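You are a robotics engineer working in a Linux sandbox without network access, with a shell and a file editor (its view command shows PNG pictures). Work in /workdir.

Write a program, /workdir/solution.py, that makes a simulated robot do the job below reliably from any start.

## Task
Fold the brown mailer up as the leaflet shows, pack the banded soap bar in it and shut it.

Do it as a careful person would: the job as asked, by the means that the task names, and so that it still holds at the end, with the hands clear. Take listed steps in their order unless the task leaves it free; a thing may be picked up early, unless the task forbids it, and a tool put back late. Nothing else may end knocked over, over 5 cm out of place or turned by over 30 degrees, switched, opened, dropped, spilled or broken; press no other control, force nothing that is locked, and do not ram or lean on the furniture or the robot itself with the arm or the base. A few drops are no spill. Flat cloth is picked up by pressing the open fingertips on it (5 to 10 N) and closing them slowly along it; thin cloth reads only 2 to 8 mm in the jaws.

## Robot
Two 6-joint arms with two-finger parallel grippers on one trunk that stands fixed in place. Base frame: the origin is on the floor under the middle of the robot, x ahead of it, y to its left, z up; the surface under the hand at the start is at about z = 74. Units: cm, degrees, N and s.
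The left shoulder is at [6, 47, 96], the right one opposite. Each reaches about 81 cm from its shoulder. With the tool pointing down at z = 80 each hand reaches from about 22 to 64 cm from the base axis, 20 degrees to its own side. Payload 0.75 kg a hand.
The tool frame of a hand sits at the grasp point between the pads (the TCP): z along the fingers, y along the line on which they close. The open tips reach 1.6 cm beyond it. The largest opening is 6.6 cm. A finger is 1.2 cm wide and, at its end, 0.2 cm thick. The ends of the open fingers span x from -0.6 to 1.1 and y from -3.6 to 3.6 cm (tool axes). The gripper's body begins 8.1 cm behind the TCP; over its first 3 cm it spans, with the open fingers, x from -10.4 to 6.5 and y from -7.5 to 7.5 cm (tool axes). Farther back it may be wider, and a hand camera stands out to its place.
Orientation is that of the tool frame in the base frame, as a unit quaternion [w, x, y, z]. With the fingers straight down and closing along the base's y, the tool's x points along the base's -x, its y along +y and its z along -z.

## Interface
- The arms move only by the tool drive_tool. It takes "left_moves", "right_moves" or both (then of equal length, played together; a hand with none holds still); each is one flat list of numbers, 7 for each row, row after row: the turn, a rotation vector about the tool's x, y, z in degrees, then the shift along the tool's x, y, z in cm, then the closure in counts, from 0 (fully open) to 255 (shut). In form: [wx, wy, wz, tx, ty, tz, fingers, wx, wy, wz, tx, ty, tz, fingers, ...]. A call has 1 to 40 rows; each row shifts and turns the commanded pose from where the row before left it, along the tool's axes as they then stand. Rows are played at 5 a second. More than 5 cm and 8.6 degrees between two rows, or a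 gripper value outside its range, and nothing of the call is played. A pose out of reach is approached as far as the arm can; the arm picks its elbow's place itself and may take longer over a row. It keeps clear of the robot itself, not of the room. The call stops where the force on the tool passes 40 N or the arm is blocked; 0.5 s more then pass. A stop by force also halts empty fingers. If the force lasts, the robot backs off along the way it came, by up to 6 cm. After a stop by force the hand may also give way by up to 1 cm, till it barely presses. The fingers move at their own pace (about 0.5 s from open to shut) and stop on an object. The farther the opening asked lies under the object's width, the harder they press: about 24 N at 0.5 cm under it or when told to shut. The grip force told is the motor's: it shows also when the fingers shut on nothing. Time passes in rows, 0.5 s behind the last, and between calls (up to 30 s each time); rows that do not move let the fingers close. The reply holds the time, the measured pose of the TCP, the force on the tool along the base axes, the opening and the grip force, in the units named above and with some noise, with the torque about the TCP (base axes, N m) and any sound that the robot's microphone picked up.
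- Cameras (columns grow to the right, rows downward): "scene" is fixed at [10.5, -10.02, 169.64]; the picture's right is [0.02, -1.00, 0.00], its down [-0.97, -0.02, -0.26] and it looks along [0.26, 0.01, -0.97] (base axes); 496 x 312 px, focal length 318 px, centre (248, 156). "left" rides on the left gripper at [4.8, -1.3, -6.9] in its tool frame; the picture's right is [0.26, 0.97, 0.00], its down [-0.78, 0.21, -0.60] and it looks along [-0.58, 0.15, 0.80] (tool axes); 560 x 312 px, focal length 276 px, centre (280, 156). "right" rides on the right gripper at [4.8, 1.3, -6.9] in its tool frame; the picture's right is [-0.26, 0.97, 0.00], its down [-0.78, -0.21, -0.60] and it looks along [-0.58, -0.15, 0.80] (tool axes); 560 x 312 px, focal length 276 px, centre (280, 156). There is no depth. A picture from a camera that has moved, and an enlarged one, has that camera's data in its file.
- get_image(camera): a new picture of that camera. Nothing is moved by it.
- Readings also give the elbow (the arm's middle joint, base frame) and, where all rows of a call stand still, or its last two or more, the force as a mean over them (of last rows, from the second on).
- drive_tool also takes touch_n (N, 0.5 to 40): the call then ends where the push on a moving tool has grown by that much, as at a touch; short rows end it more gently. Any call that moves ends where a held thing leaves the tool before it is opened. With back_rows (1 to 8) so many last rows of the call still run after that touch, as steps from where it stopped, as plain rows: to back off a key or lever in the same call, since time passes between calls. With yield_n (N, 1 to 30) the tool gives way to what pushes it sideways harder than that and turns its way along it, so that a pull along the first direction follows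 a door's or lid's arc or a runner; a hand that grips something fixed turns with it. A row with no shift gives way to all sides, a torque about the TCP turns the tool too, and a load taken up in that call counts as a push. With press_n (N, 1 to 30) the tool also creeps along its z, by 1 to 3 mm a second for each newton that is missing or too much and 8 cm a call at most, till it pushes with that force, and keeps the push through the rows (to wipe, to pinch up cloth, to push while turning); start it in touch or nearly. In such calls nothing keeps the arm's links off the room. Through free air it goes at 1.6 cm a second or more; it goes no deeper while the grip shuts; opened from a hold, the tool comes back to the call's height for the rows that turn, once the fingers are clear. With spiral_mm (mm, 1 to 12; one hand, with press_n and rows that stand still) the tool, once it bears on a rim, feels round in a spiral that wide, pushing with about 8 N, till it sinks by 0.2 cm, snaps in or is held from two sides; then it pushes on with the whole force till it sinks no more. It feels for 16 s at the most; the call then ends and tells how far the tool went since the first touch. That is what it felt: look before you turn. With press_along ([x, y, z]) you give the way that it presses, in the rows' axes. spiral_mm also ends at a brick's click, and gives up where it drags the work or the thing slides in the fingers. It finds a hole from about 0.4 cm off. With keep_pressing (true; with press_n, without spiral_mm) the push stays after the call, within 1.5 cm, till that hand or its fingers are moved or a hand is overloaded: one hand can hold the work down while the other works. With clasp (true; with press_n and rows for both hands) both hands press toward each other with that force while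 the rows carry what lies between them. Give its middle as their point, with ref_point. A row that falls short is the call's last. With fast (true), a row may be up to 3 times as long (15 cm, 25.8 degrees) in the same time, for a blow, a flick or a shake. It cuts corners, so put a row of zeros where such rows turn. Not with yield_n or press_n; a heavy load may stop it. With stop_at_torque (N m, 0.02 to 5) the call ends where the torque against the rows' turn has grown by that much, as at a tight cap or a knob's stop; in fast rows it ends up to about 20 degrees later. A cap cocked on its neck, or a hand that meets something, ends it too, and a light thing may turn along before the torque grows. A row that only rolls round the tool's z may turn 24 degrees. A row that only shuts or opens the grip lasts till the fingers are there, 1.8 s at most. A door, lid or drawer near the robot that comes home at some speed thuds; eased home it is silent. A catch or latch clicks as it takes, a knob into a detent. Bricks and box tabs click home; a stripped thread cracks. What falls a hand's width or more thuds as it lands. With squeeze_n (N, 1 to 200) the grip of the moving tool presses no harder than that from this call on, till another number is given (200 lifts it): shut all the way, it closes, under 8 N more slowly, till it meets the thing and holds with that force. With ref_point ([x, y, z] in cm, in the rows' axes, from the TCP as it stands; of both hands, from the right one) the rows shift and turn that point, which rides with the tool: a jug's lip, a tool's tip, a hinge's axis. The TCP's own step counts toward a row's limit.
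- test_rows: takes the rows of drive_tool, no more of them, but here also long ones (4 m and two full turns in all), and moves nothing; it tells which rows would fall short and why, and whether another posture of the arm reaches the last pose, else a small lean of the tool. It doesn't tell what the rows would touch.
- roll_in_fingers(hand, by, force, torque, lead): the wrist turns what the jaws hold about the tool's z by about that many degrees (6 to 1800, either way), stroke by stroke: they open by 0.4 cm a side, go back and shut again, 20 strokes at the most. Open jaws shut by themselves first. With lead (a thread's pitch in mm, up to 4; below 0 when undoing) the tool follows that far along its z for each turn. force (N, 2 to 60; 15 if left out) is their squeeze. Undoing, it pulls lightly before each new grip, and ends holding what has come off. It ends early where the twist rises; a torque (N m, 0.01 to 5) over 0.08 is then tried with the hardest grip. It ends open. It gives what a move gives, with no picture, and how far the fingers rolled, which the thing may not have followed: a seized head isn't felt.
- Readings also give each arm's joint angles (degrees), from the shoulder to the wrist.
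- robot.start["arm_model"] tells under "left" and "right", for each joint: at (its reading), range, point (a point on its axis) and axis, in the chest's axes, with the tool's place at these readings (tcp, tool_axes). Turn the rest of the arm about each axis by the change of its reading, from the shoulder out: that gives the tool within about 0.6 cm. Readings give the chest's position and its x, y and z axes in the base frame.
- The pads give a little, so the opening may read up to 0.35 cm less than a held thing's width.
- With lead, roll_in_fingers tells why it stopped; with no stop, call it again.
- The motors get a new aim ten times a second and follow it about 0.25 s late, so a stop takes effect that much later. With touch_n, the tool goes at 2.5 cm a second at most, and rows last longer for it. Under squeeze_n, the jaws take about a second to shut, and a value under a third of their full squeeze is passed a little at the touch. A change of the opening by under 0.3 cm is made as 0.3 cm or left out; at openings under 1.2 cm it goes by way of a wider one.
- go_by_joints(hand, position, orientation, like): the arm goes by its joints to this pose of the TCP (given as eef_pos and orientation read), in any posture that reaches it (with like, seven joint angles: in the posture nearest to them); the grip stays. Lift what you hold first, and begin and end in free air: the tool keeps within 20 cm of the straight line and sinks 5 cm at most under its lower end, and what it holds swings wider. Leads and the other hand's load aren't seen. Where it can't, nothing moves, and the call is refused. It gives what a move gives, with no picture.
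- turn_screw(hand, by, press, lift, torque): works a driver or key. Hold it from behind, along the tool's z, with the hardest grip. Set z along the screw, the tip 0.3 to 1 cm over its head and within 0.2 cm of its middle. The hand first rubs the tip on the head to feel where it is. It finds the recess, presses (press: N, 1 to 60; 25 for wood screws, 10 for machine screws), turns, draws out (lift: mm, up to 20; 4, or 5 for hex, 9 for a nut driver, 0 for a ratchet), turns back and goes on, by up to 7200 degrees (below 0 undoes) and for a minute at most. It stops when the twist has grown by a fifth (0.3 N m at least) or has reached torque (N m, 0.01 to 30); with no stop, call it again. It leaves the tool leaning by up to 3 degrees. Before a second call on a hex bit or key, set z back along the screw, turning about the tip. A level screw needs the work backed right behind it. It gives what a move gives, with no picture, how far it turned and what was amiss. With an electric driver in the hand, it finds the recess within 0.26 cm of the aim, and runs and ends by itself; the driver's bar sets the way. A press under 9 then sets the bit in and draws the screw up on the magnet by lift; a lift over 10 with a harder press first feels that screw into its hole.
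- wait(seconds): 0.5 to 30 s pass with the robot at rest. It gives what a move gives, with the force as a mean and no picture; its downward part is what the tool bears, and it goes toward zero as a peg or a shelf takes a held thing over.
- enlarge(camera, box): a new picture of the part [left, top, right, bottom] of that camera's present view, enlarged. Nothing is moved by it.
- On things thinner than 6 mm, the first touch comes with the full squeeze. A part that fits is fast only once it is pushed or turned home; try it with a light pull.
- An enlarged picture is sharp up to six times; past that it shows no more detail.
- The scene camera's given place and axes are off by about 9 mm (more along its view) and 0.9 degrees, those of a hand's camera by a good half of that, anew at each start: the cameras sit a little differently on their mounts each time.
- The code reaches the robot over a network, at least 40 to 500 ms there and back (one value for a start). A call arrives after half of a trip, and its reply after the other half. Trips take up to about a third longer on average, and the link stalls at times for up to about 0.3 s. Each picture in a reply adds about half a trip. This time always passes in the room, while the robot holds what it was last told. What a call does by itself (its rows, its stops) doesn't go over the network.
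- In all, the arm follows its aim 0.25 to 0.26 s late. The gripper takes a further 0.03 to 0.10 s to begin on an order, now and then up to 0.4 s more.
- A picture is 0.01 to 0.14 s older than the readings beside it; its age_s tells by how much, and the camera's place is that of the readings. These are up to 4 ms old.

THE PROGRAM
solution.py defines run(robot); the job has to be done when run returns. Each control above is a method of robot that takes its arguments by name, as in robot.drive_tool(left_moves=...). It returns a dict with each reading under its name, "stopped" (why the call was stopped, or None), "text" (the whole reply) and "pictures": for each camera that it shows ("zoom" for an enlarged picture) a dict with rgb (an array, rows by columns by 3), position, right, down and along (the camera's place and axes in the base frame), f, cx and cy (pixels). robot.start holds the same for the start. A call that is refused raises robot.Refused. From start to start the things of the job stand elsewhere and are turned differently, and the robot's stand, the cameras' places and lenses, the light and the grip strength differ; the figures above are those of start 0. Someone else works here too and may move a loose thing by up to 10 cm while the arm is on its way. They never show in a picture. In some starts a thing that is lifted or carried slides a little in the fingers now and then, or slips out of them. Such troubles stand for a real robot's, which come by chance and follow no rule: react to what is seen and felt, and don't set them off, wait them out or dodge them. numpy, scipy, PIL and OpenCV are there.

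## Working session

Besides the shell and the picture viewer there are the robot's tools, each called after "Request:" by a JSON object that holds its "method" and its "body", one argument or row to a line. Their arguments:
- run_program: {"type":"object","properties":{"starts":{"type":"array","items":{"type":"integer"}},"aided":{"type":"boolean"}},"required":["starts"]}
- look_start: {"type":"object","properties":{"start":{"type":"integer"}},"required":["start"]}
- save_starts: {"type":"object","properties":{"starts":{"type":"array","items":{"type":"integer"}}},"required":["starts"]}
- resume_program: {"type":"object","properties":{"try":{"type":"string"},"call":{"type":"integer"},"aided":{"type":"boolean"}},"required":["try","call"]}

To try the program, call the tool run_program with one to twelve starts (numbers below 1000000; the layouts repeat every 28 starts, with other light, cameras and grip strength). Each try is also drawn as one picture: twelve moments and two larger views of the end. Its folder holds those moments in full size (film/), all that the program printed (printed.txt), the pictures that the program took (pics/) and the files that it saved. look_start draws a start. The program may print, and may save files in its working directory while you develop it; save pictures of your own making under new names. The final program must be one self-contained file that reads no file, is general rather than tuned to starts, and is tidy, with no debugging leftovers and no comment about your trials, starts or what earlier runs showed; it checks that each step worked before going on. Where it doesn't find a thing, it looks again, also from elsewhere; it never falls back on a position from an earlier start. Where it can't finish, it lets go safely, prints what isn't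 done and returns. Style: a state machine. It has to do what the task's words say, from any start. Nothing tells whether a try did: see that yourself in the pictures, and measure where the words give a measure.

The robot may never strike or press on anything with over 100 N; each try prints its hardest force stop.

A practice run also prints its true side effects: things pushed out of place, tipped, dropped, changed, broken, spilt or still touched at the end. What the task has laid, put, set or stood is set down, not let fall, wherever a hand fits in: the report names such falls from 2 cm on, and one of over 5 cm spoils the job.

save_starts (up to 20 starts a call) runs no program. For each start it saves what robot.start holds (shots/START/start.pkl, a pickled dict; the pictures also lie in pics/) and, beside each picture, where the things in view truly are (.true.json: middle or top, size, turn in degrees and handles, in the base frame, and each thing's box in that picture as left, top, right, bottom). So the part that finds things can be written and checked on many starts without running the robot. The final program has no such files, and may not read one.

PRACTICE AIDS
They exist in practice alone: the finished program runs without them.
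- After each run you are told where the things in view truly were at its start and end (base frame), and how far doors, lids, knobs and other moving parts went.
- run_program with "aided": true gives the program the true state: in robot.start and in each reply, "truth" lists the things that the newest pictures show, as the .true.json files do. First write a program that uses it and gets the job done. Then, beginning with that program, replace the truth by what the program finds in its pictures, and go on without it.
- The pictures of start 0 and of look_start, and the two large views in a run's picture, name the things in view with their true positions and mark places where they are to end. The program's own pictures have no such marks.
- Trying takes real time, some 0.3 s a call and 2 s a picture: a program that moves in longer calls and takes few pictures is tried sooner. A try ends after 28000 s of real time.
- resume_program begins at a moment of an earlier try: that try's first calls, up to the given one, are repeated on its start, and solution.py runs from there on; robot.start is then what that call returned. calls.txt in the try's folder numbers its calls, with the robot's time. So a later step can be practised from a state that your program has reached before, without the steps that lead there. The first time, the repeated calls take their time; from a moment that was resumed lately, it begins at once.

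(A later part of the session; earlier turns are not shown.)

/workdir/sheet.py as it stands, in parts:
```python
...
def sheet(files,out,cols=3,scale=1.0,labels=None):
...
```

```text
truly, at the end (base frame, cm): guest soap middle [32.8, -37.0, 76.7], turned -92.0 degrees; guest soap middle [26.8, -37.0, 76.7], turned -87.0 degrees; guest soap middle [38.8, -37.0, 76.7], turned -88.0 degrees; guest soap middle [44.8, -37.0, 76.7], turned -93.0 degrees; brown mailer right wall top middle [33.4, -11.5, 79.7], turned to 80.9 degrees (shut 90.0, open 0.0); brown mailer right outer wall middle [33.4, -11.9, 76.9], turned to 89.6 degrees (shut 90.0, open 0.0); brown mailer right inner wall middle [33.4, -11.2, 77.1], turned to 98.2 degrees (shut 90.0, open 0.0); brown mailer right lid wing middle [33.4, -10.6, 77.4], turned to 94.7 degrees (shut 90.0, open 0.0); brown mailer left wall top middle [32.7, 5.5, 79.7], turned to 80.1 degrees (shut 90.0, open 0.0); brown mailer left outer wall middle [32.7, 5.8, 76.9], turned to 89.6 degrees (shut 90.0, open 0.0); brown mailer left inner wall middle [32.8, 5.1, 77.1], turned to 99.0 degrees (shut 90.0, open 0.0); brown mailer lid middle [33.1, -3.0, 79.4], turned to 91.3 degrees (shut 90.0, open 0.0); brown mailer front wall middle [27.9, -3.2, 76.9], turned to 89.1 degrees (shut 90.0, open 0.0); brown mailer tuck flap middle [28.2, -3.2, 76.8], turned to 88.2 degrees (shut 90.0, open 0.0); brown mailer back wall middle [38.2, -2.8, 76.9], turned to 91.4 degrees (shut 90.0, open 0.0); washcloth middle [34.1, -57.7, 76.0], its own corners [[35.4, -57.5, 74.5], [42.9, -65.9, 74.5], [22.1, -57.0, 74.5], [34.6, -43.8, 74.6]], 40% lying open
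truly, parts that move: brown mailer left back ear turns from 90 (shut) to 0 (open) degrees: 0 at the start, -28.8 to 137.1 on the way, 89.5 at the end; brown mailer left outer wall turns from 90 (shut) to 0 (open) degrees: -0 at the start, -2 to 90.5 on the way, 89.6 at the end; brown mailer back wall turns from 90 (shut) to 0 (open) degrees: -0 at the start, -0 to 148.5 on the way, 91.4 at the end; brown mailer left wall top turns from 90 (shut) to 0 (open) degrees: -0 at the start, -0.3 to 96.2 on the way, 80.1 at the end; brown mailer left lid wing turns from 90 (shut) to 0 (open) degrees: 0 at the start, -0.2 to 168.5 on the way, 94.3 at the end; brown mailer left inner wall turns from 90 (shut) to 0 (open) degrees: -0 at the start, -0.1 to 110.6 on the way, 99 at the end; brown mailer lid turns from 90 (shut) to 0 (open) degrees: -0 at the start, -73.4 to 91.3 on the way, 91.3 at the end; brown mailer left front ear turns from 90 (shut) to 0 (open) degrees: -0 at the start, -2.2 to 146 on the way, 89.4 at the end
the soap bar is packed and the mailer is shut

start 206: the program ran to its end; ended at 1115 s after 550 calls; force stops 0; side effects: none; picture: runs/130_start206/film.png
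truly, at the start (base frame, cm): brown mailer middle [32.0, 3.1, 74.1], turned -71.0 degrees; banded soap bar middle [34.0, -23.9, 75.5], turned 14.0 degrees; brown mailer inside top [32.4, 3.2, 74.3], turned -71.0 degrees; brown mailer back wall middle [39.5, 5.7, 74.1], turned to -0.0 degrees (shut 90.0, open 0.0); brown mailer left back ear middle [35.8, 15.8, 74.1], turned to 0.0 degrees (shut 90.0, open 0.0); brown mailer left outer wall middle [28.2, 14.0, 74.1], turned to -0.0 degrees (shut 90.0, open 0.0); brown mailer front wall middle [24.6, 0.5, 74.1], turned to 0.0 degrees (shut 90.0, open 0.0); brown mailer left wall top middle [27.1, 16.9, 74.1], turned to -0.0 degrees (shut 90.0, open 0.0); brown mailer lid middle [46.8, 8.3, 74.1], turned to -0.0 degrees (shut 90.0, open 0.0); brown mailer left front ear middle [21.1, 10.6, 74.1], turned to -0.0 degrees (shut 90.0, open 0.0); brown mailer left lid wing middle [43.6, 17.4, 74.1], turned to 0.0 degrees (shut 90.0, open 0.0); brown mailer right back ear middle [42.9, -4.5, 74.1], turned to 0.0 degrees (shut 90.0, open 0.0); brown mailer left inner wall middle [26.1, 19.8, 74.1], turned to -0.0 degrees (shut 90.0, open 0.0); brown mailer right outer wall middle [35.9, -7.9, 74.1], turned to -0.0 degrees (shut 90.0, open 0.0); guest soap middle [38.8, -32.0, 76.7], turned -88.0 degrees; guest soap middle [32.8, -32.0, 76.7], turned -92.0 degrees
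truly, at the end (base frame, cm): brown mailer middle [32.5, -0.9, 74.1], turned -90.0 degrees; guest soap middle [32.8, -32.0, 76.7], turned -92.0 degrees; guest soap middle [26.8, -32.0, 76.7], turned -87.0 degrees; guest soap middle [38.8, -32.0, 76.7], turned -88.0 degrees; guest soap middle [44.8, -32.0, 76.7], turned -93.0 degrees; brown mailer right wall top middle [32.6, -9.4, 79.7], turned to 81.5 degrees (shut 90.0, open 0.0); brown mailer right outer wall middle [32.6, -9.7, 76.9], turned to 89.5 degrees (shut 90.0, open 0.0); brown mailer right inner wall middle [32.6, -9.0, 77.1], turned to 97.6 degrees (shut 90.0, open 0.0); brown mailer right lid wing middle [32.6, -8.4, 77.4], turned to 93.4 degrees (shut 90.0, open 0.0); brown mailer left wall top middle [32.5, 7.7, 79.7], turned to 81.1 degrees (shut 90.0, open 0.0); brown mailer left outer wall middle [32.5, 8.0, 76.9], turned to 89.6 degrees (shut 90.0, open 0.0); brown mailer left inner wall middle [32.5, 7.3, 77.1], turned to 98.0 degrees (shut 90.0, open 0.0); brown mailer lid middle [32.6, -0.9, 79.4], turned to 91.3 degrees (shut 90.0, open 0.0); washcloth middle [34.1, -52.7, 76.0], its own corners [[35.4, -52.5, 74.5], [42.8, -60.9, 74.5], [22.0, -52.0, 74.5], [34.6, -38.8, 74.6]], 40% lying open; brown mailer tuck flap middle [27.6, -0.9, 76.8], turned to 88.2 degrees (shut 90.0, open 0.0); brown mailer front wall middle [27.3, -0.9, 76.9], turned to 89.1 degrees (shut 90.0, open 0.0)
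truly, parts that move: brown mailer back wall turns from 90 (shut) to 0 (open) degrees: -0 at the start, -0 to 147.6 on the way, 91.3 at the end; brown mailer left back ear turns from 90 (shut) to 0 (open) degrees: 0 at the start, -27.4 to 138.8 on the way, 89.5 at the end; brown mailer left outer wall turns from 90 (shut) to 0 (open) degrees: -0 at the start, -0 to 90.5 on the way, 89.6 at the end; brown mailer front wall turns from 90 (shut) to 0 (open) degrees: 0 at the start, 0 to 140.2 on the way, 89.1 at the end; brown mailer left wall top turns from 90 (shut) to 0 (open) degrees: -0 at the start, -0.1 to 97.4 on the way, 81.1 at the end; brown mailer lid turns from 90 (shut) to 0 (open) degrees: -0 at the start, -77.2 to 91.4 on the way, 91.3 at the end; brown mailer left front ear turns from 90 (shut) to 0 (open) degrees: -0 at the start, -11.3 to 148.6 on the way, 89.4 at the end; brown mailer left lid wing turns from 90 (shut) to 0 (open) degrees: 0 at the start, -0.4 to 163 on the way, 93.8 at the end
the soap bar is packed and the mailer is shut

start 207: the program ran to its end; ended at 1287 s after 587 calls; force stops 0; side effects: none; picture: runs/130_start207/film.png
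truly, at the start (base frame, cm): brown mailer middle [35.5, -3.7, 74.1], turned -120.0 degrees; banded soap bar middle [39.2, -31.0, 75.5], turned 34.0 degrees; brown mailer inside top [35.8, -3.9, 74.3], turned -120.0 degrees; guest soap middle [38.8, -42.0, 76.7], turned -88.0 degrees; brown mailer left front ear middle [34.1, 9.4, 74.1], turned to -0.0 degrees (shut 90.0, open 0.0); brown mailer left outer wall middle [41.3, 6.3, 74.1], turned to -0.0 degrees (shut 90.0, open 0.0); brown mailer front wall middle [28.7, 0.2, 74.1], turned to 0.0 degrees (shut 90.0, open 0.0); guest soap middle [44.8, -42.0, 76.7], turned -93.0 degrees; guest soap middle [32.8, -42.0, 76.7], turned -92.0 degrees; brown mailer left wall top middle [42.8, 9.0, 74.1], turned to -0.0 degrees (shut 90.0, open 0.0); brown mailer right lid wing middle [44.2, -20.0, 74.1], turned to 0.0 degrees (shut 90.0, open 0.0); brown mailer left back ear middle [47.6, 1.7, 74.1], turned to 0.0 degrees (shut 90.0, open 0.0); brown mailer back wall middle [42.3, -7.7, 74.1], turned to -0.0 degrees (shut 90.0, open 0.0); brown mailer right back ear middle [36.8, -16.9, 74.1], turned to 0.0 degrees (shut 90.0, open 0.0); brown mailer left inner wall middle [44.3, 11.6, 74.1], turned to -0.0 degrees (shut 90.0, open 0.0); guest soap middle [26.8, -42.0, 76.7], turned -87.0 degrees
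truly, at the end (base frame, cm): brown mailer middle [32.8, -6.8, 74.1], turned -91.0 degrees; guest soap middle [32.8, -42.0, 76.7], turned -92.0 degrees; guest soap middle [26.8, -42.0, 76.7], turned -87.0 degrees; guest soap middle [38.8, -42.0, 76.7], turned -88.0 degrees; brown mailer right wall top middle [32.7, -15.3, 79.7], turned to 83.9 degrees (shut 90.0, open 0.0); guest soap middle [44.8, -42.0, 76.7], turned -93.0 degrees; brown mailer right outer wall middle [32.7, -15.6, 76.9], turned to 89.5 degrees (shut 90.0, open 0.0); brown mailer right inner wall middle [32.7, -14.9, 77.1], turned to 95.3 degrees (shut 90.0, open 0.0); brown mailer left wall top middle [32.9, 1.8, 79.7], turned to 80.9 degrees (shut 90.0, open 0.0); brown mailer left outer wall middle [32.9, 2.1, 76.9], turned to 89.6 degrees (shut 90.0, open 0.0); brown mailer left inner wall middle [32.9, 1.4, 77.1], turned to 98.2 degrees (shut 90.0, open 0.0); brown mailer lid middle [32.8, -6.8, 79.4], turned to 91.3 degrees (shut 90.0, open 0.0); brown mailer tuck flap middle [27.9, -6.7, 76.8], turned to 88.2 degrees (shut 90.0, open 0.0); brown mailer front wall middle [27.6, -6.7, 76.9], turned to 89.1 degrees (shut 90.0, open 0.0); brown mailer back wall middle [37.9, -6.8, 76.9], turned to 91.3 degrees (shut 90.0, open 0.0); washcloth middle [34.1, -62.7, 76.0], its own corners [[35.4, -62.5, 74.5], [42.8, -70.9, 74.5], [22.0, -62.0, 74.5], [34.5, -48.8, 74.6]], 40% lying open
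truly, parts that move: brown mailer left front ear turns from 90 (shut) to 0 (open) degrees: -0 at the start, -8.6 to 149.9 on the way, 89.4 at the end; brown mailer left outer wall turns from 90 (shut) to 0 (open) degrees: -0 at the start, -0 to 90.5 on the way, 89.6 at the end; brown mailer front wall turns from 90 (shut) to 0 (open) degrees: 0 at the start, 0 to 138.9 on the way, 89.1 at the end; brown mailer left wall top turns from 90 (shut) to 0 (open) degrees: -0 at the start, -0 to 97.5 on the way, 80.9 at the end; brown mailer right lid wing turns from 90 (shut) to 0 (open) degrees: 0 at the start, -0.2 to 162.8 on the way, 94.1 at the end; brown mailer left back ear turns from 90 (shut) to 0 (open) degrees: 0 at the start, -31.9 to 138.7 on the way, 89.5 at the end; brown mailer back wall turns from 90 (shut) to 0 (open) degrees: -0 at the start, -0 to 149.2 on the way, 91.3 at the end; brown mailer right back ear turns from 90 (shut) to 0 (open) degrees: 0 at the start, -31.9 to 142.2 on the way, 89.5 at the end
the soap bar is packed and the mailer is shut

start 208: the program ran to its end; ended at 1232 s after 600 calls; force stops 0; side effects: none; picture: runs/130_start208/film.png
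truly, at the start (base frame, cm): brown mailer middle [32.5, 1.7, 74.1], turned -110.0 degrees; banded soap bar middle [37.0, -28.6, 75.5], turned 2.0 degrees; brown mailer inside top [32.8, 1.5, 74.3], turned -110.0 degrees; brown mailer left outer wall middle [36.4, 12.6, 74.1], turned to -0.0 degrees (shut 90.0, open 0.0); brown mailer left wall top middle [37.5, 15.5, 74.1], turned to -0.0 degrees (shut 90.0, open 0.0); brown mailer left front ear middle [28.8, 14.4, 74.1], turned to -0.0 degrees (shut 90.0, open 0.0); brown mailer left back ear middle [43.4, 9.1, 74.1], turned to 0.0 degrees (shut 90.0, open 0.0); brown mailer front wall middle [25.1, 4.4, 74.1], turned to 0.0 degrees (shut 90.0, open 0.0); brown mailer back wall middle [39.9, -1.0, 74.1], turned to -0.0 degrees (shut 90.0, open 0.0); brown mailer left inner wall middle [38.5, 18.3, 74.1], turned to -0.0 degrees (shut 90.0, open 0.0); brown mailer left lid wing middle [50.5, 5.4, 74.1], turned to 0.0 degrees (shut 90.0, open 0.0); brown mailer lid middle [47.2, -3.7, 74.1], turned to -0.0 degrees (shut 90.0, open 0.0); brown mailer right outer wall middle [28.5, -9.2, 74.1], turned to -0.0 degrees (shut 90.0, open 0.0); guest soap middle [38.8, -37.0, 76.7], turned -88.0 degrees; guest soap middle [44.8, -37.0, 76.7], turned -93.0 degrees; brown mailer right front ear middle [21.5, -5.8, 74.1], turned to -0.0 degrees (shut 90.0, open 0.0)
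truly, at the end (base frame, cm): brown mailer middle [33.0, -2.7, 74.1], turned -88.0 degrees; guest soap middle [32.8, -37.0, 76.7], turned -92.0 degrees; guest soap middle [26.8, -37.0, 76.7], turned -87.0 degrees; guest soap middle [38.8, -37.0, 76.7], turned -88.0 degrees; guest soap middle [44.8, -37.0, 76.7], turned -93.0 degrees; brown mailer right wall top middle [33.3, -11.2, 79.7], turned to 80.8 degrees (shut 90.0, open 0.0); brown mailer right outer wall middle [33.3, -11.6, 76.9], turned to 89.6 degrees (shut 90.0, open 0.0); brown mailer right inner wall middle [33.3, -10.9, 77.1], turned to 98.4 degrees (shut 90.0, open 0.0); brown mailer right lid wing middle [33.3, -10.3, 77.4], turned to 94.2 degrees (shut 90.0, open 0.0); brown mailer left wall top middle [32.7, 5.8, 79.7], turned to 81.0 degrees (shut 90.0, open 0.0); brown mailer left outer wall middle [32.6, 6.1, 76.9], turned to 89.6 degrees (shut 90.0, open 0.0); brown mailer left inner wall middle [32.7, 5.4, 77.1], turned to 98.2 degrees (shut 90.0, open 0.0); brown mailer lid middle [33.0, -2.7, 79.4], turned to 91.3 degrees (shut 90.0, open 0.0); brown mailer front wall middle [27.8, -2.9, 76.9], turned to 89.1 degrees (shut 90.0, open 0.0); brown mailer tuck flap middle [28.1, -2.9, 76.8], turned to 88.2 degrees (shut 90.0, open 0.0); brown mailer back wall middle [38.1, -2.5, 76.9], turned to 91.3 degrees (shut 90.0, open 0.0)
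truly, parts that move: brown mailer left outer wall turns from 90 (shut) to 0 (open) degrees: -0 at the start, -0 to 90.5 on the way, 89.6 at the end; brown mailer left wall top turns from 90 (shut) to 0 (open) degrees: -0 at the start, -0 to 97.9 on the way, 81 at the end; brown mailer left front ear turns from 90 (shut) to 0 (open) degrees: -0 at the start, -11.1 to 150.7 on the way, 89.4 at the end; brown mailer left back ear turns from 90 (shut) to 0 (open) degrees: 0 at the start, -28.2 to 137.4 on the way, 89.5 at the end; brown mailer front wall turns from 90 (shut) to 0 (open) degrees: 0 at the start, 0 to 140.1 on the way, 89.1 at the end; brown mailer back wall turns from 90 (shut) to 0 (open) degrees: -0 at the start, -0 to 148.4 on the way, 91.3 at the end; brown mailer left inner wall turns from 90 (shut) to 0 (open) degrees: -0 at the start, -0 to 110.5 on the way, 98.2 at the end; brown mailer left lid wing turns from 90 (shut) to 0 (open) degrees: 0 at the start, -0.2 to 163.3 on the way, 94.2 at the end
pack the soap bar: the soap bar has been moved
the soap bar is packed and the mailer is shut

start 209: the program ran to its end; ended at 1175 s after 591 calls; force stops 0; side effects: none; picture: runs/130_start209/film.png
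truly, at the start (base frame, cm): brown mailer middle [38.1, 3.2, 74.1], turned -74.0 degrees; banded soap bar middle [32.0, -28.3, 75.5], turned -173.0 degrees; brown mailer inside top [38.5, 3.3, 74.3], turned -74.0 degrees; brown mailer left outer wall middle [34.9, 14.3, 74.1], turned to -0.0 degrees (shut 90.0, open 0.0); brown mailer left front ear middle [27.7, 11.3, 74.1], turned to -0.0 degrees (shut 90.0, open 0.0); brown mailer left wall top middle [34.0, 17.2, 74.1], turned to -0.0 degrees (shut 90.0, open 0.0); brown mailer front wall middle [30.6, 0.9, 74.1], turned to 0.0 degrees (shut 90.0, open 0.0); brown mailer left inner wall middle [33.2, 20.1, 74.1], turned to -0.0 degrees (shut 90.0, open 0.0); brown mailer left back ear middle [42.6, 15.6, 74.1], turned to 0.0 degrees (shut 90.0, open 0.0); brown mailer back wall middle [45.7, 5.4, 74.1], turned to -0.0 degrees (shut 90.0, open 0.0); brown mailer left lid wing middle [50.5, 16.8, 74.1], turned to 0.0 degrees (shut 90.0, open 0.0); brown mailer right front ear middle [33.7, -9.3, 74.1], turned to -0.0 degrees (shut 90.0, open 0.0); guest soap middle [38.8, -37.0, 76.7], turned -88.0 degrees; brown mailer right outer wall middle [41.4, -8.0, 74.1], turned to -0.0 degrees (shut 90.0, open 0.0); brown mailer lid middle [53.2, 7.5, 74.1], turned to -0.0 degrees (shut 90.0, open 0.0); guest soap middle [32.8, -37.0, 76.7], turned -92.0 degrees
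truly, at the end (base frame, cm): guest soap middle [32.8, -37.0, 76.7], turned -92.0 degrees; guest soap middle [26.8, -37.0, 76.7], turned -87.0 degrees; guest soap middle [38.8, -37.0, 76.7], turned -88.0 degrees; brown mailer right wall top middle [32.6, -11.9, 79.7], turned to 80.3 degrees (shut 90.0, open 0.0); guest soap middle [44.8, -37.0, 76.7], turned -93.0 degrees; brown mailer right outer wall middle [32.6, -12.2, 76.9], turned to 89.6 degrees (shut 90.0, open 0.0); brown mailer right inner wall middle [32.6, -11.5, 77.1], turned to 98.8 degrees (shut 90.0, open 0.0); brown mailer right lid wing middle [32.7, -10.9, 77.4], turned to 92.8 degrees (shut 90.0, open 0.0); brown mailer left wall top middle [32.5, 5.2, 79.7], turned to 81.1 degrees (shut 90.0, open 0.0); brown mailer left outer wall middle [32.5, 5.5, 76.9], turned to 89.6 degrees (shut 90.0, open 0.0); brown mailer left inner wall middle [32.5, 4.8, 77.1], turned to 98.0 degrees (shut 90.0, open 0.0); brown mailer lid middle [32.6, -3.3, 79.4], turned to 91.5 degrees (shut 90.0, open 0.0); brown mailer tuck flap middle [27.7, -3.4, 76.8], turned to 88.0 degrees (shut 90.0, open 0.0); brown mailer front wall middle [27.4, -3.4, 76.9], turned to 89.3 degrees (shut 90.0, open 0.0); brown mailer back wall middle [37.7, -3.3, 76.9], turned to 91.2 degrees (shut 90.0, open 0.0); washcloth middle [34.1, -57.7, 76.0], its own corners [[35.4, -57.5, 74.5], [42.8, -65.9, 74.5], [22.0, -57.0, 74.5], [34.5, -43.8, 74.6]], 40% lying open
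truly, parts that move: brown mailer left outer wall turns from 90 (shut) to 0 (open) degrees: -0 at the start, -0 to 90.5 on the way, 89.6 at the end; brown mailer left front ear turns from 90 (shut) to 0 (open) degrees: -0 at the start, -8 to 147.4 on the way, 89.4 at the end; brown mailer left wall top turns from 90 (shut) to 0 (open) degrees: -0 at the start, -0 to 97.9 on the way, 81.1 at the end; brown mailer front wall turns from 90 (shut) to 0 (open) degrees: 0 at the start, 0 to 138.6 on the way, 89.3 at the end; brown mailer left inner wall turns from 90 (shut) to 0 (open) degrees: -0 at the start, -0 to 111 on the way, 98 at the end; brown mailer left back ear turns from 90 (shut) to 0 (open) degrees: 0 at the start, -30.2 to 141 on the way, 89.5 at the end; brown mailer back wall turns from 90 (shut) to 0 (open) degrees: -0 at the start, -0 to 148.9 on the way, 91.2 at the end; brown mailer left lid wing turns from 90 (shut) to 0 (open) degrees: 0 at the start, -0.7 to 168.6 on the way, 93.9 at the end
the soap bar is packed and the mailer is shut

start 210: the program ran to its end; ended at 1241 s after 606 calls; force stops 0; side effects: none; picture: runs/130_start210/film.png
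truly, at the start (base frame, cm): brown mailer middle [29.1, -5.3, 74.1], turned -105.0 degrees; banded soap bar middle [37.7, -26.8, 75.5], turned 29.0 degrees; brown mailer inside top [29.4, -5.4, 74.3], turned -105.0 degrees; brown mailer left outer wall middle [32.0, 6.0, 74.1], turned to -0.0 degrees (shut 90.0, open 0.0); brown mailer left back ear middle [39.3, 3.2, 74.1], turned to 0.0 degrees (shut 90.0, open 0.0); brown mailer left wall top middle [32.8, 8.9, 74.1], turned to -0.0 degrees (shut 90.0, open 0.0); brown mailer left inner wall middle [33.5, 11.8, 74.1], turned to -0.0 degrees (shut 90.0, open 0.0); brown mailer back wall middle [36.7, -7.3, 74.1], turned to -0.0 degrees (shut 90.0, open 0.0); brown mailer left front ear middle [24.3, 7.1, 74.1], turned to -0.0 degrees (shut 90.0, open 0.0); brown mailer left lid wing middle [46.7, 0.2, 74.1], turned to 0.0 degrees (shut 90.0, open 0.0); brown mailer front wall middle [21.4, -3.3, 74.1], turned to 0.0 degrees (shut 90.0, open 0.0); brown mailer lid middle [44.2, -9.2, 74.1], turned to -0.0 degrees (shut 90.0, open 0.0); brown mailer right back ear middle [33.9, -17.6, 74.1], turned to 0.0 degrees (shut 90.0, open 0.0); brown mailer right outer wall middle [26.1, -16.5, 74.1], turned to -0.0 degrees (shut 90.0, open 0.0); brown mailer tuck flap middle [51.3, -11.1, 74.1], turned to -0.0 degrees (shut 90.0, open 0.0); brown mailer right lid wing middle [41.8, -18.6, 74.1], turned to 0.0 degrees (shut 90.0, open 0.0)
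truly, at the end (base frame, cm): guest soap middle [32.8, -37.0, 76.7], turned -92.0 degrees; guest soap middle [26.8, -37.0, 76.7], turned -87.0 degrees; guest soap middle [38.8, -37.0, 76.7], turned -88.0 degrees; guest soap middle [44.8, -37.0, 76.7], turned -93.0 degrees; brown mailer right wall top middle [33.1, -11.7, 79.7], turned to 80.8 degrees (shut 90.0, open 0.0); brown mailer right outer wall middle [33.1, -12.0, 76.9], turned to 89.6 degrees (shut 90.0, open 0.0); brown mailer right inner wall middle [33.1, -11.3, 77.1], turned to 98.4 degrees (shut 90.0, open 0.0); brown mailer left wall top middle [32.5, 5.3, 79.7], turned to 81.2 degrees (shut 90.0, open 0.0); brown mailer left outer wall middle [32.5, 5.7, 76.9], turned to 89.6 degrees (shut 90.0, open 0.0); brown mailer left inner wall middle [32.5, 4.9, 77.1], turned to 98.0 degrees (shut 90.0, open 0.0); brown mailer lid middle [32.8, -3.2, 79.4], turned to 91.3 degrees (shut 90.0, open 0.0); brown mailer front wall middle [27.6, -3.4, 76.9], turned to 89.1 degrees (shut 90.0, open 0.0); brown mailer back wall middle [37.9, -3.0, 76.9], turned to 91.3 degrees (shut 90.0, open 0.0); washcloth middle [34.1, -57.7, 76.0], its own corners [[35.4, -57.5, 74.5], [42.8, -65.9, 74.5], [22.0, -57.0, 74.5], [34.5, -43.8, 74.6]], 40% lying open
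truly, parts that move: brown mailer left outer wall turns from 90 (shut) to 0 (open) degrees: -0 at the start, -0 to 90.5 on the way, 89.6 at the end; brown mailer left back ear turns from 90 (shut) to 0 (open) degrees: 0 at the start, -28.1 to 140.4 on the way, 89.5 at the end; brown mailer left wall top turns from 90 (shut) to 0 (open) degrees: -0 at the start, -0 to 96.8 on the way, 81.2 at the end; brown mailer left inner wall turns from 90 (shut) to 0 (open) degrees: -0 at the start, -0 to 109.9 on the way, 98 at the end; brown mailer back wall turns from 90 (shut) to 0 (open) degrees: -0 at the start, -0 to 148.3 on the way, 91.3 at the end; brown mailer left front ear turns from 90 (shut) to 0 (open) degrees: -0 at the start, -8.2 to 147.4 on the way, 89.4 at the end; brown mailer left lid wing turns from 90 (shut) to 0 (open) degrees: 0 at the start, 0 to 161.2 on the way, 93 at the end; brown mailer front wall turns from 90 (shut) to 0 (open) degrees: 0 at the start, 0 to 138.7 on the way, 89.1 at the end
the soap bar is packed and the mailer is shut

start 211: the program ran to its end; ended at 1121 s after 558 calls; force stops 0; side effects: none; picture: runs/130_start211/film.png
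truly, at the start (base frame, cm): brown mailer middle [42.1, 7.3, 74.1], turned -63.0 degrees; banded soap bar middle [62.3, -13.3, 75.5], turned 25.0 degrees; brown mailer inside top [42.5, 7.5, 74.3], turned -63.0 degrees; brown mailer left front ear middle [30.4, 13.4, 74.1], turned to -0.0 degrees (shut 90.0, open 0.0); brown mailer left outer wall middle [36.9, 17.7, 74.1], turned to -0.0 degrees (shut 90.0, open 0.0); brown mailer front wall middle [35.1, 3.8, 74.1], turned to 0.0 degrees (shut 90.0, open 0.0); brown mailer left wall top middle [35.5, 20.4, 74.1], turned to -0.0 degrees (shut 90.0, open 0.0); brown mailer left inner wall middle [34.1, 23.1, 74.1], turned to -0.0 degrees (shut 90.0, open 0.0); brown mailer left back ear middle [44.2, 20.4, 74.1], turned to 0.0 degrees (shut 90.0, open 0.0); brown mailer back wall middle [49.2, 10.9, 74.1], turned to -0.0 degrees (shut 90.0, open 0.0); brown mailer right front ear middle [40.1, -5.8, 74.1], turned to -0.0 degrees (shut 90.0, open 0.0); brown mailer right outer wall middle [47.4, -3.0, 74.1], turned to -0.0 degrees (shut 90.0, open 0.0); brown mailer left lid wing middle [51.7, 23.1, 74.1], turned to 0.0 degrees (shut 90.0, open 0.0); brown mailer right wall top middle [48.8, -5.8, 74.1], turned to -0.0 degrees (shut 90.0, open 0.0); brown mailer right inner wall middle [50.2, -8.4, 74.1], turned to -0.0 degrees (shut 90.0, open 0.0); brown mailer right back ear middle [53.9, 1.3, 74.1], turned to 0.0 degrees (shut 90.0, open 0.0)
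truly, at the end (base frame, cm): brown mailer right wall top middle [33.8, -0.7, 79.7], turned to 80.1 degrees (shut 90.0, open 0.0); brown mailer left wall top middle [36.7, 16.1, 79.7], turned to 82.1 degrees (shut 90.0, open 0.0); brown mailer right outer wall middle [33.8, -1.1, 76.9], turned to 89.6 degrees (shut 90.0, open 0.0); brown mailer left outer wall middle [36.8, 16.4, 76.9], turned to 89.5 degrees (shut 90.0, open 0.0); brown mailer right inner wall middle [33.9, -0.4, 77.1], turned to 99.0 degrees (shut 90.0, open 0.0); brown mailer left inner wall middle [36.6, 15.7, 77.1], turned to 97.1 degrees (shut 90.0, open 0.0); brown mailer right lid wing middle [34.0, 0.1, 77.4], turned to 90.8 degrees (shut 90.0, open 0.0); brown mailer lid middle [35.3, 7.6, 79.4], turned to 91.4 degrees (shut 90.0, open 0.0); brown mailer back wall middle [40.3, 6.8, 76.9], turned to 91.3 degrees (shut 90.0, open 0.0); brown mailer front wall middle [30.2, 8.5, 76.9], turned to 89.2 degrees (shut 90.0, open 0.0); guest soap middle [66.3, -21.4, 76.7], turned -42.0 degrees; guest soap middle [70.6, -17.1, 76.7], turned -47.0 degrees; guest soap middle [74.8, -12.9, 76.7], turned -43.0 degrees
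truly, parts that move: brown mailer left front ear turns from 90 (shut) to 0 (open) degrees: -0 at the start, -12.3 to 145.4 on the way, 89.4 at the end; brown mailer left outer wall turns from 90 (shut) to 0 (open) degrees: -0 at the start, -1.2 to 90.5 on the way, 89.5 at the end; brown mailer front wall turns from 90 (shut) to 0 (open) degrees: 0 at the start, 0 to 140.6 on the way, 89.2 at the end; brown mailer left wall top turns from 90 (shut) to 0 (open) degrees: -0 at the start, -1.5 to 97.6 on the way, 82.1 at the end; brown mailer left inner wall turns from 90 (shut) to 0 (open) degrees: -0 at the start, -1.5 to 110.8 on the way, 97.1 at the end; brown mailer left back ear turns from 90 (shut) to 0 (open) degrees: 0 at the start, -27.8 to 139 on the way, 89.5 at the end; brown mailer back wall turns from 90 (shut) to 0 (open) degrees: -0 at the start, -0 to 148.3 on the way, 91.3 at the end; brown mailer right front ear turns from 90 (shut) to 0 (open) degrees: -0 at the start, -12.3 to 151.5 on the way, 89.4 at the end
the soap bar is packed and the mailer is shut
```

```bash
cd /workdir && cp solution.py final_130.py && ls runs/130_start208 runs/130_start208/film && ls runs/130_start208/pics | wc -l && cat runs/130_start208/printed.txt
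```

```text
runs/130_start208:
calls.txt
film
film.png
pics
printed.txt
solution.py

runs/130_start208/film:
00_0s.png
01_39s.png
02_82s.png
03_140s.png
04_201s.png
05_285s.png
06_398s.png
07_563s.png
08_735s.png
09_914s.png
10_1072s.png
11_1232s.png
358
pack the soap bar: the soap bar has been moved
the soap bar is packed and the mailer is shut
```

View /workdir/runs/130_start208/film.png

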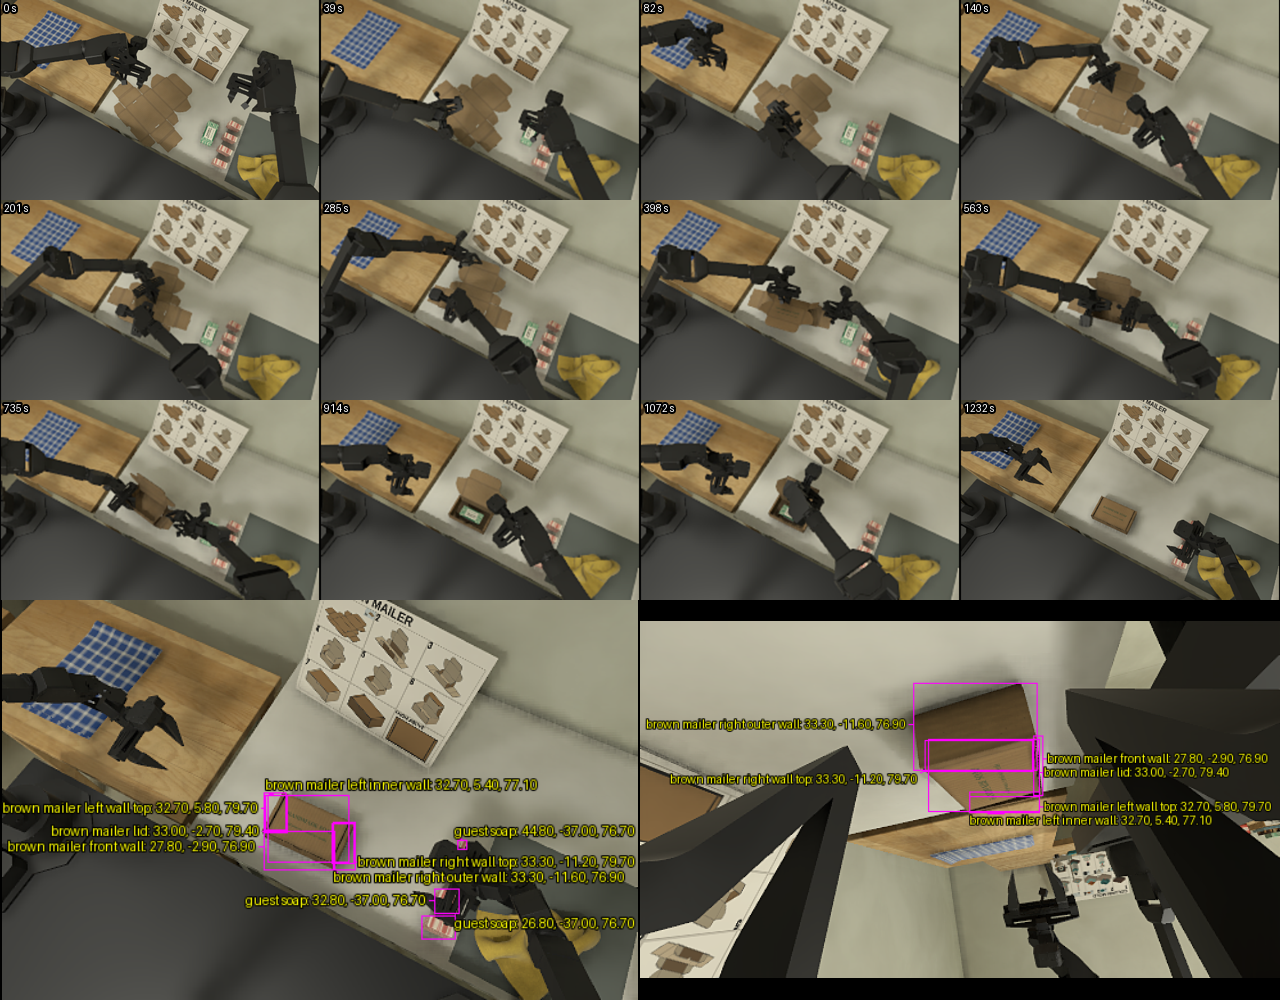

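```bash
cd /workdir && ls runs/130_start208/pics | grep png | awk 'NR>=108 && NR<=150' | tr '\n' ' '; echo; awk '$2>780 && $2<915' runs/130_start208/calls.txt | cut -c1-90 | head -90; cat sheet.py
```

```text
412_left.png 413_right.png 414_zoom.png 431_left.png 432_right.png 433_zoom.png 436_left.png 437_right.png 438_zoom.png 452_left.png 453_right.png 454_zoom.png 455_zoom.png 457_right.png 460_right.png 470_left.png 471_right.png 472_zoom.png 473_zoom.png 475_right.png 481_right.png 486_left.png 487_right.png 488_zoom.png 491_left.png 492_right.png 493_zoom.png 500_left.png 501_right.png 502_zoom.png 511_left.png 512_right.png 513_zoom.png 527_left.png 528_right.png 529_zoom.png 534_left.png 535_right.png 536_zoom.png 556_left.png 557_right.png 558_zoom.png 561_left.png 
373 781.5 s drive_tool
374 783.4 s drive_tool
375 784.8 s drive_tool
376 786.8 s drive_tool
377 789.4 s drive_tool
378 791.2 s drive_tool
379 793.9 s drive_tool
380 799.7 s drive_tool
381 799.8 s get_image
382 800.0 s get_image
383 800.2 s enlarge
384 807.2 s drive_tool
385 809.5 s drive_tool
386 809.6 s get_image
387 809.8 s get_image
388 810.0 s enlarge
389 812.2 s drive_tool
390 815.9 s drive_tool
391 817.3 s drive_tool
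392 821.5 s drive_tool
393 823.3 s drive_tool
394 827.4 s drive_tool
395 831.0 s wait
396 833.4 s drive_tool
397 835.6 s drive_tool
398 837.7 s drive_tool
399 840.3 s drive_tool
400 846.6 s drive_tool
401 846.7 s get_image
402 846.9 s get_image
403 847.1 s enlarge
404 848.4 s enlarge
405 851.7 s drive_tool
406 851.8 s get_image
407 853.8 s drive_tool
408 856.0 s drive_tool
409 856.1 s get_image
410 857.4 s drive_tool
411 859.0 s drive_tool
412 860.6 s drive_tool
413 863.3 s drive_tool
414 866.5 s drive_tool
415 867.4 s go_by_joints
416 868.2 s go_by_joints
417 869.4 s drive_tool
418 869.5 s get_image
419 869.7 s get_image
420 869.9 s enlarge
421 871.3 s enlarge
422 874.6 s drive_tool
423 874.7 s get_image
424 876.7 s drive_tool
425 878.9 s drive_tool
426 880.1 s drive_tool
427 881.3 s drive_tool
428 882.5 s drive_tool
429 882.7 s get_image
430 884.6 s drive_tool
431 886.8 s drive_tool
432 888.2 s drive_tool
433 892.3 s drive_tool
434 892.4 s get_image
435 892.6 s get_image
436 892.8 s enlarge
437 896.0 s drive_tool
438 899.5 s drive_tool
439 899.6 s get_image
440 899.8 s get_image
441 900.0 s enlarge
442 903.3 s drive_tool
443 904.9 s drive_tool
444 906.5 s drive_tool
445 911.6 s drive_tool
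446 913.6 s drive_tool
447 913.7 s get_image
448 913.9 s get_image
449 914.1 s enlarge
import sys
from PIL import Image, ImageDraw
def sheet(files,out,cols=3,scale=1.0,labels=None):
    ims=[Image.open(f).convert('RGB') for f in files]
    w=int(max(i.width for i in ims)*scale);h=int(max(i.height for i in ims)*scale)
    rows=(len(ims)+cols-1)//cols
    S=Image.new('RGB',(w*cols,h*rows))
    for k,i in enumerate(ims):
        i=i.resize((int(i.width*scale),int(i.height*scale)),Image.LANCZOS)
        ImageDraw.Draw(i).text((3,3),labels[k] if labels else files[k][-34:],fill=(255,255,0))
        S.paste(i,((k%cols)*w,(k//cols)*h))
    S.save(out)
if __name__=='__main__':
    sheet(sys.argv[4:],sys.argv[1],int(sys.argv[2]),float(sys.argv[3]))
```

```bash
cd /workdir && for s in 200 201 202 203 204 205 206 207 208 209 210 211; do ls runs/130_start$s/film | sed -n 10,11p | tr '\n' ' '; done; echo; python3 sheet.py /tmp/s.png 4 0.5 $(for s in 200 201 202 203 204 205 206 207 208 209 210 211; do ls runs/130_start$s/film/10_*; done)
```

```text
09_918s.png 10_1132s.png 09_890s.png 10_1041s.png 09_939s.png 10_1165s.png 09_893s.png 10_1052s.png 09_959s.png 10_1183s.png 09_974s.png 10_1139s.png 09_847s.png 10_992s.png 09_940s.png 10_1105s.png 09_914s.png 10_1072s.png 09_903s.png 10_1059s.png 09_936s.png 10_1095s.png 09_830s.png 10_971s.png 
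```

```bash
cd /workdir && python3 sheet.py /tmp/s.png 3 0.8 runs/130_start208/pics/{457_right,460_right,475_right,481_right,455_zoom,473_zoom}.png
python3 - <<'E'
import glob,sys
sys.path.insert(0,'/workdir')
from sheet import sheet
fs=[]
for s in range(200,212):
    z=sorted(glob.glob(f'/workdir/runs/130_start{s}/pics/*zoom.png'))
    fs.append(z[-7])
sheet(fs,'/tmp/s2.png',4,0.6)
E
```

```text
(no output)
```

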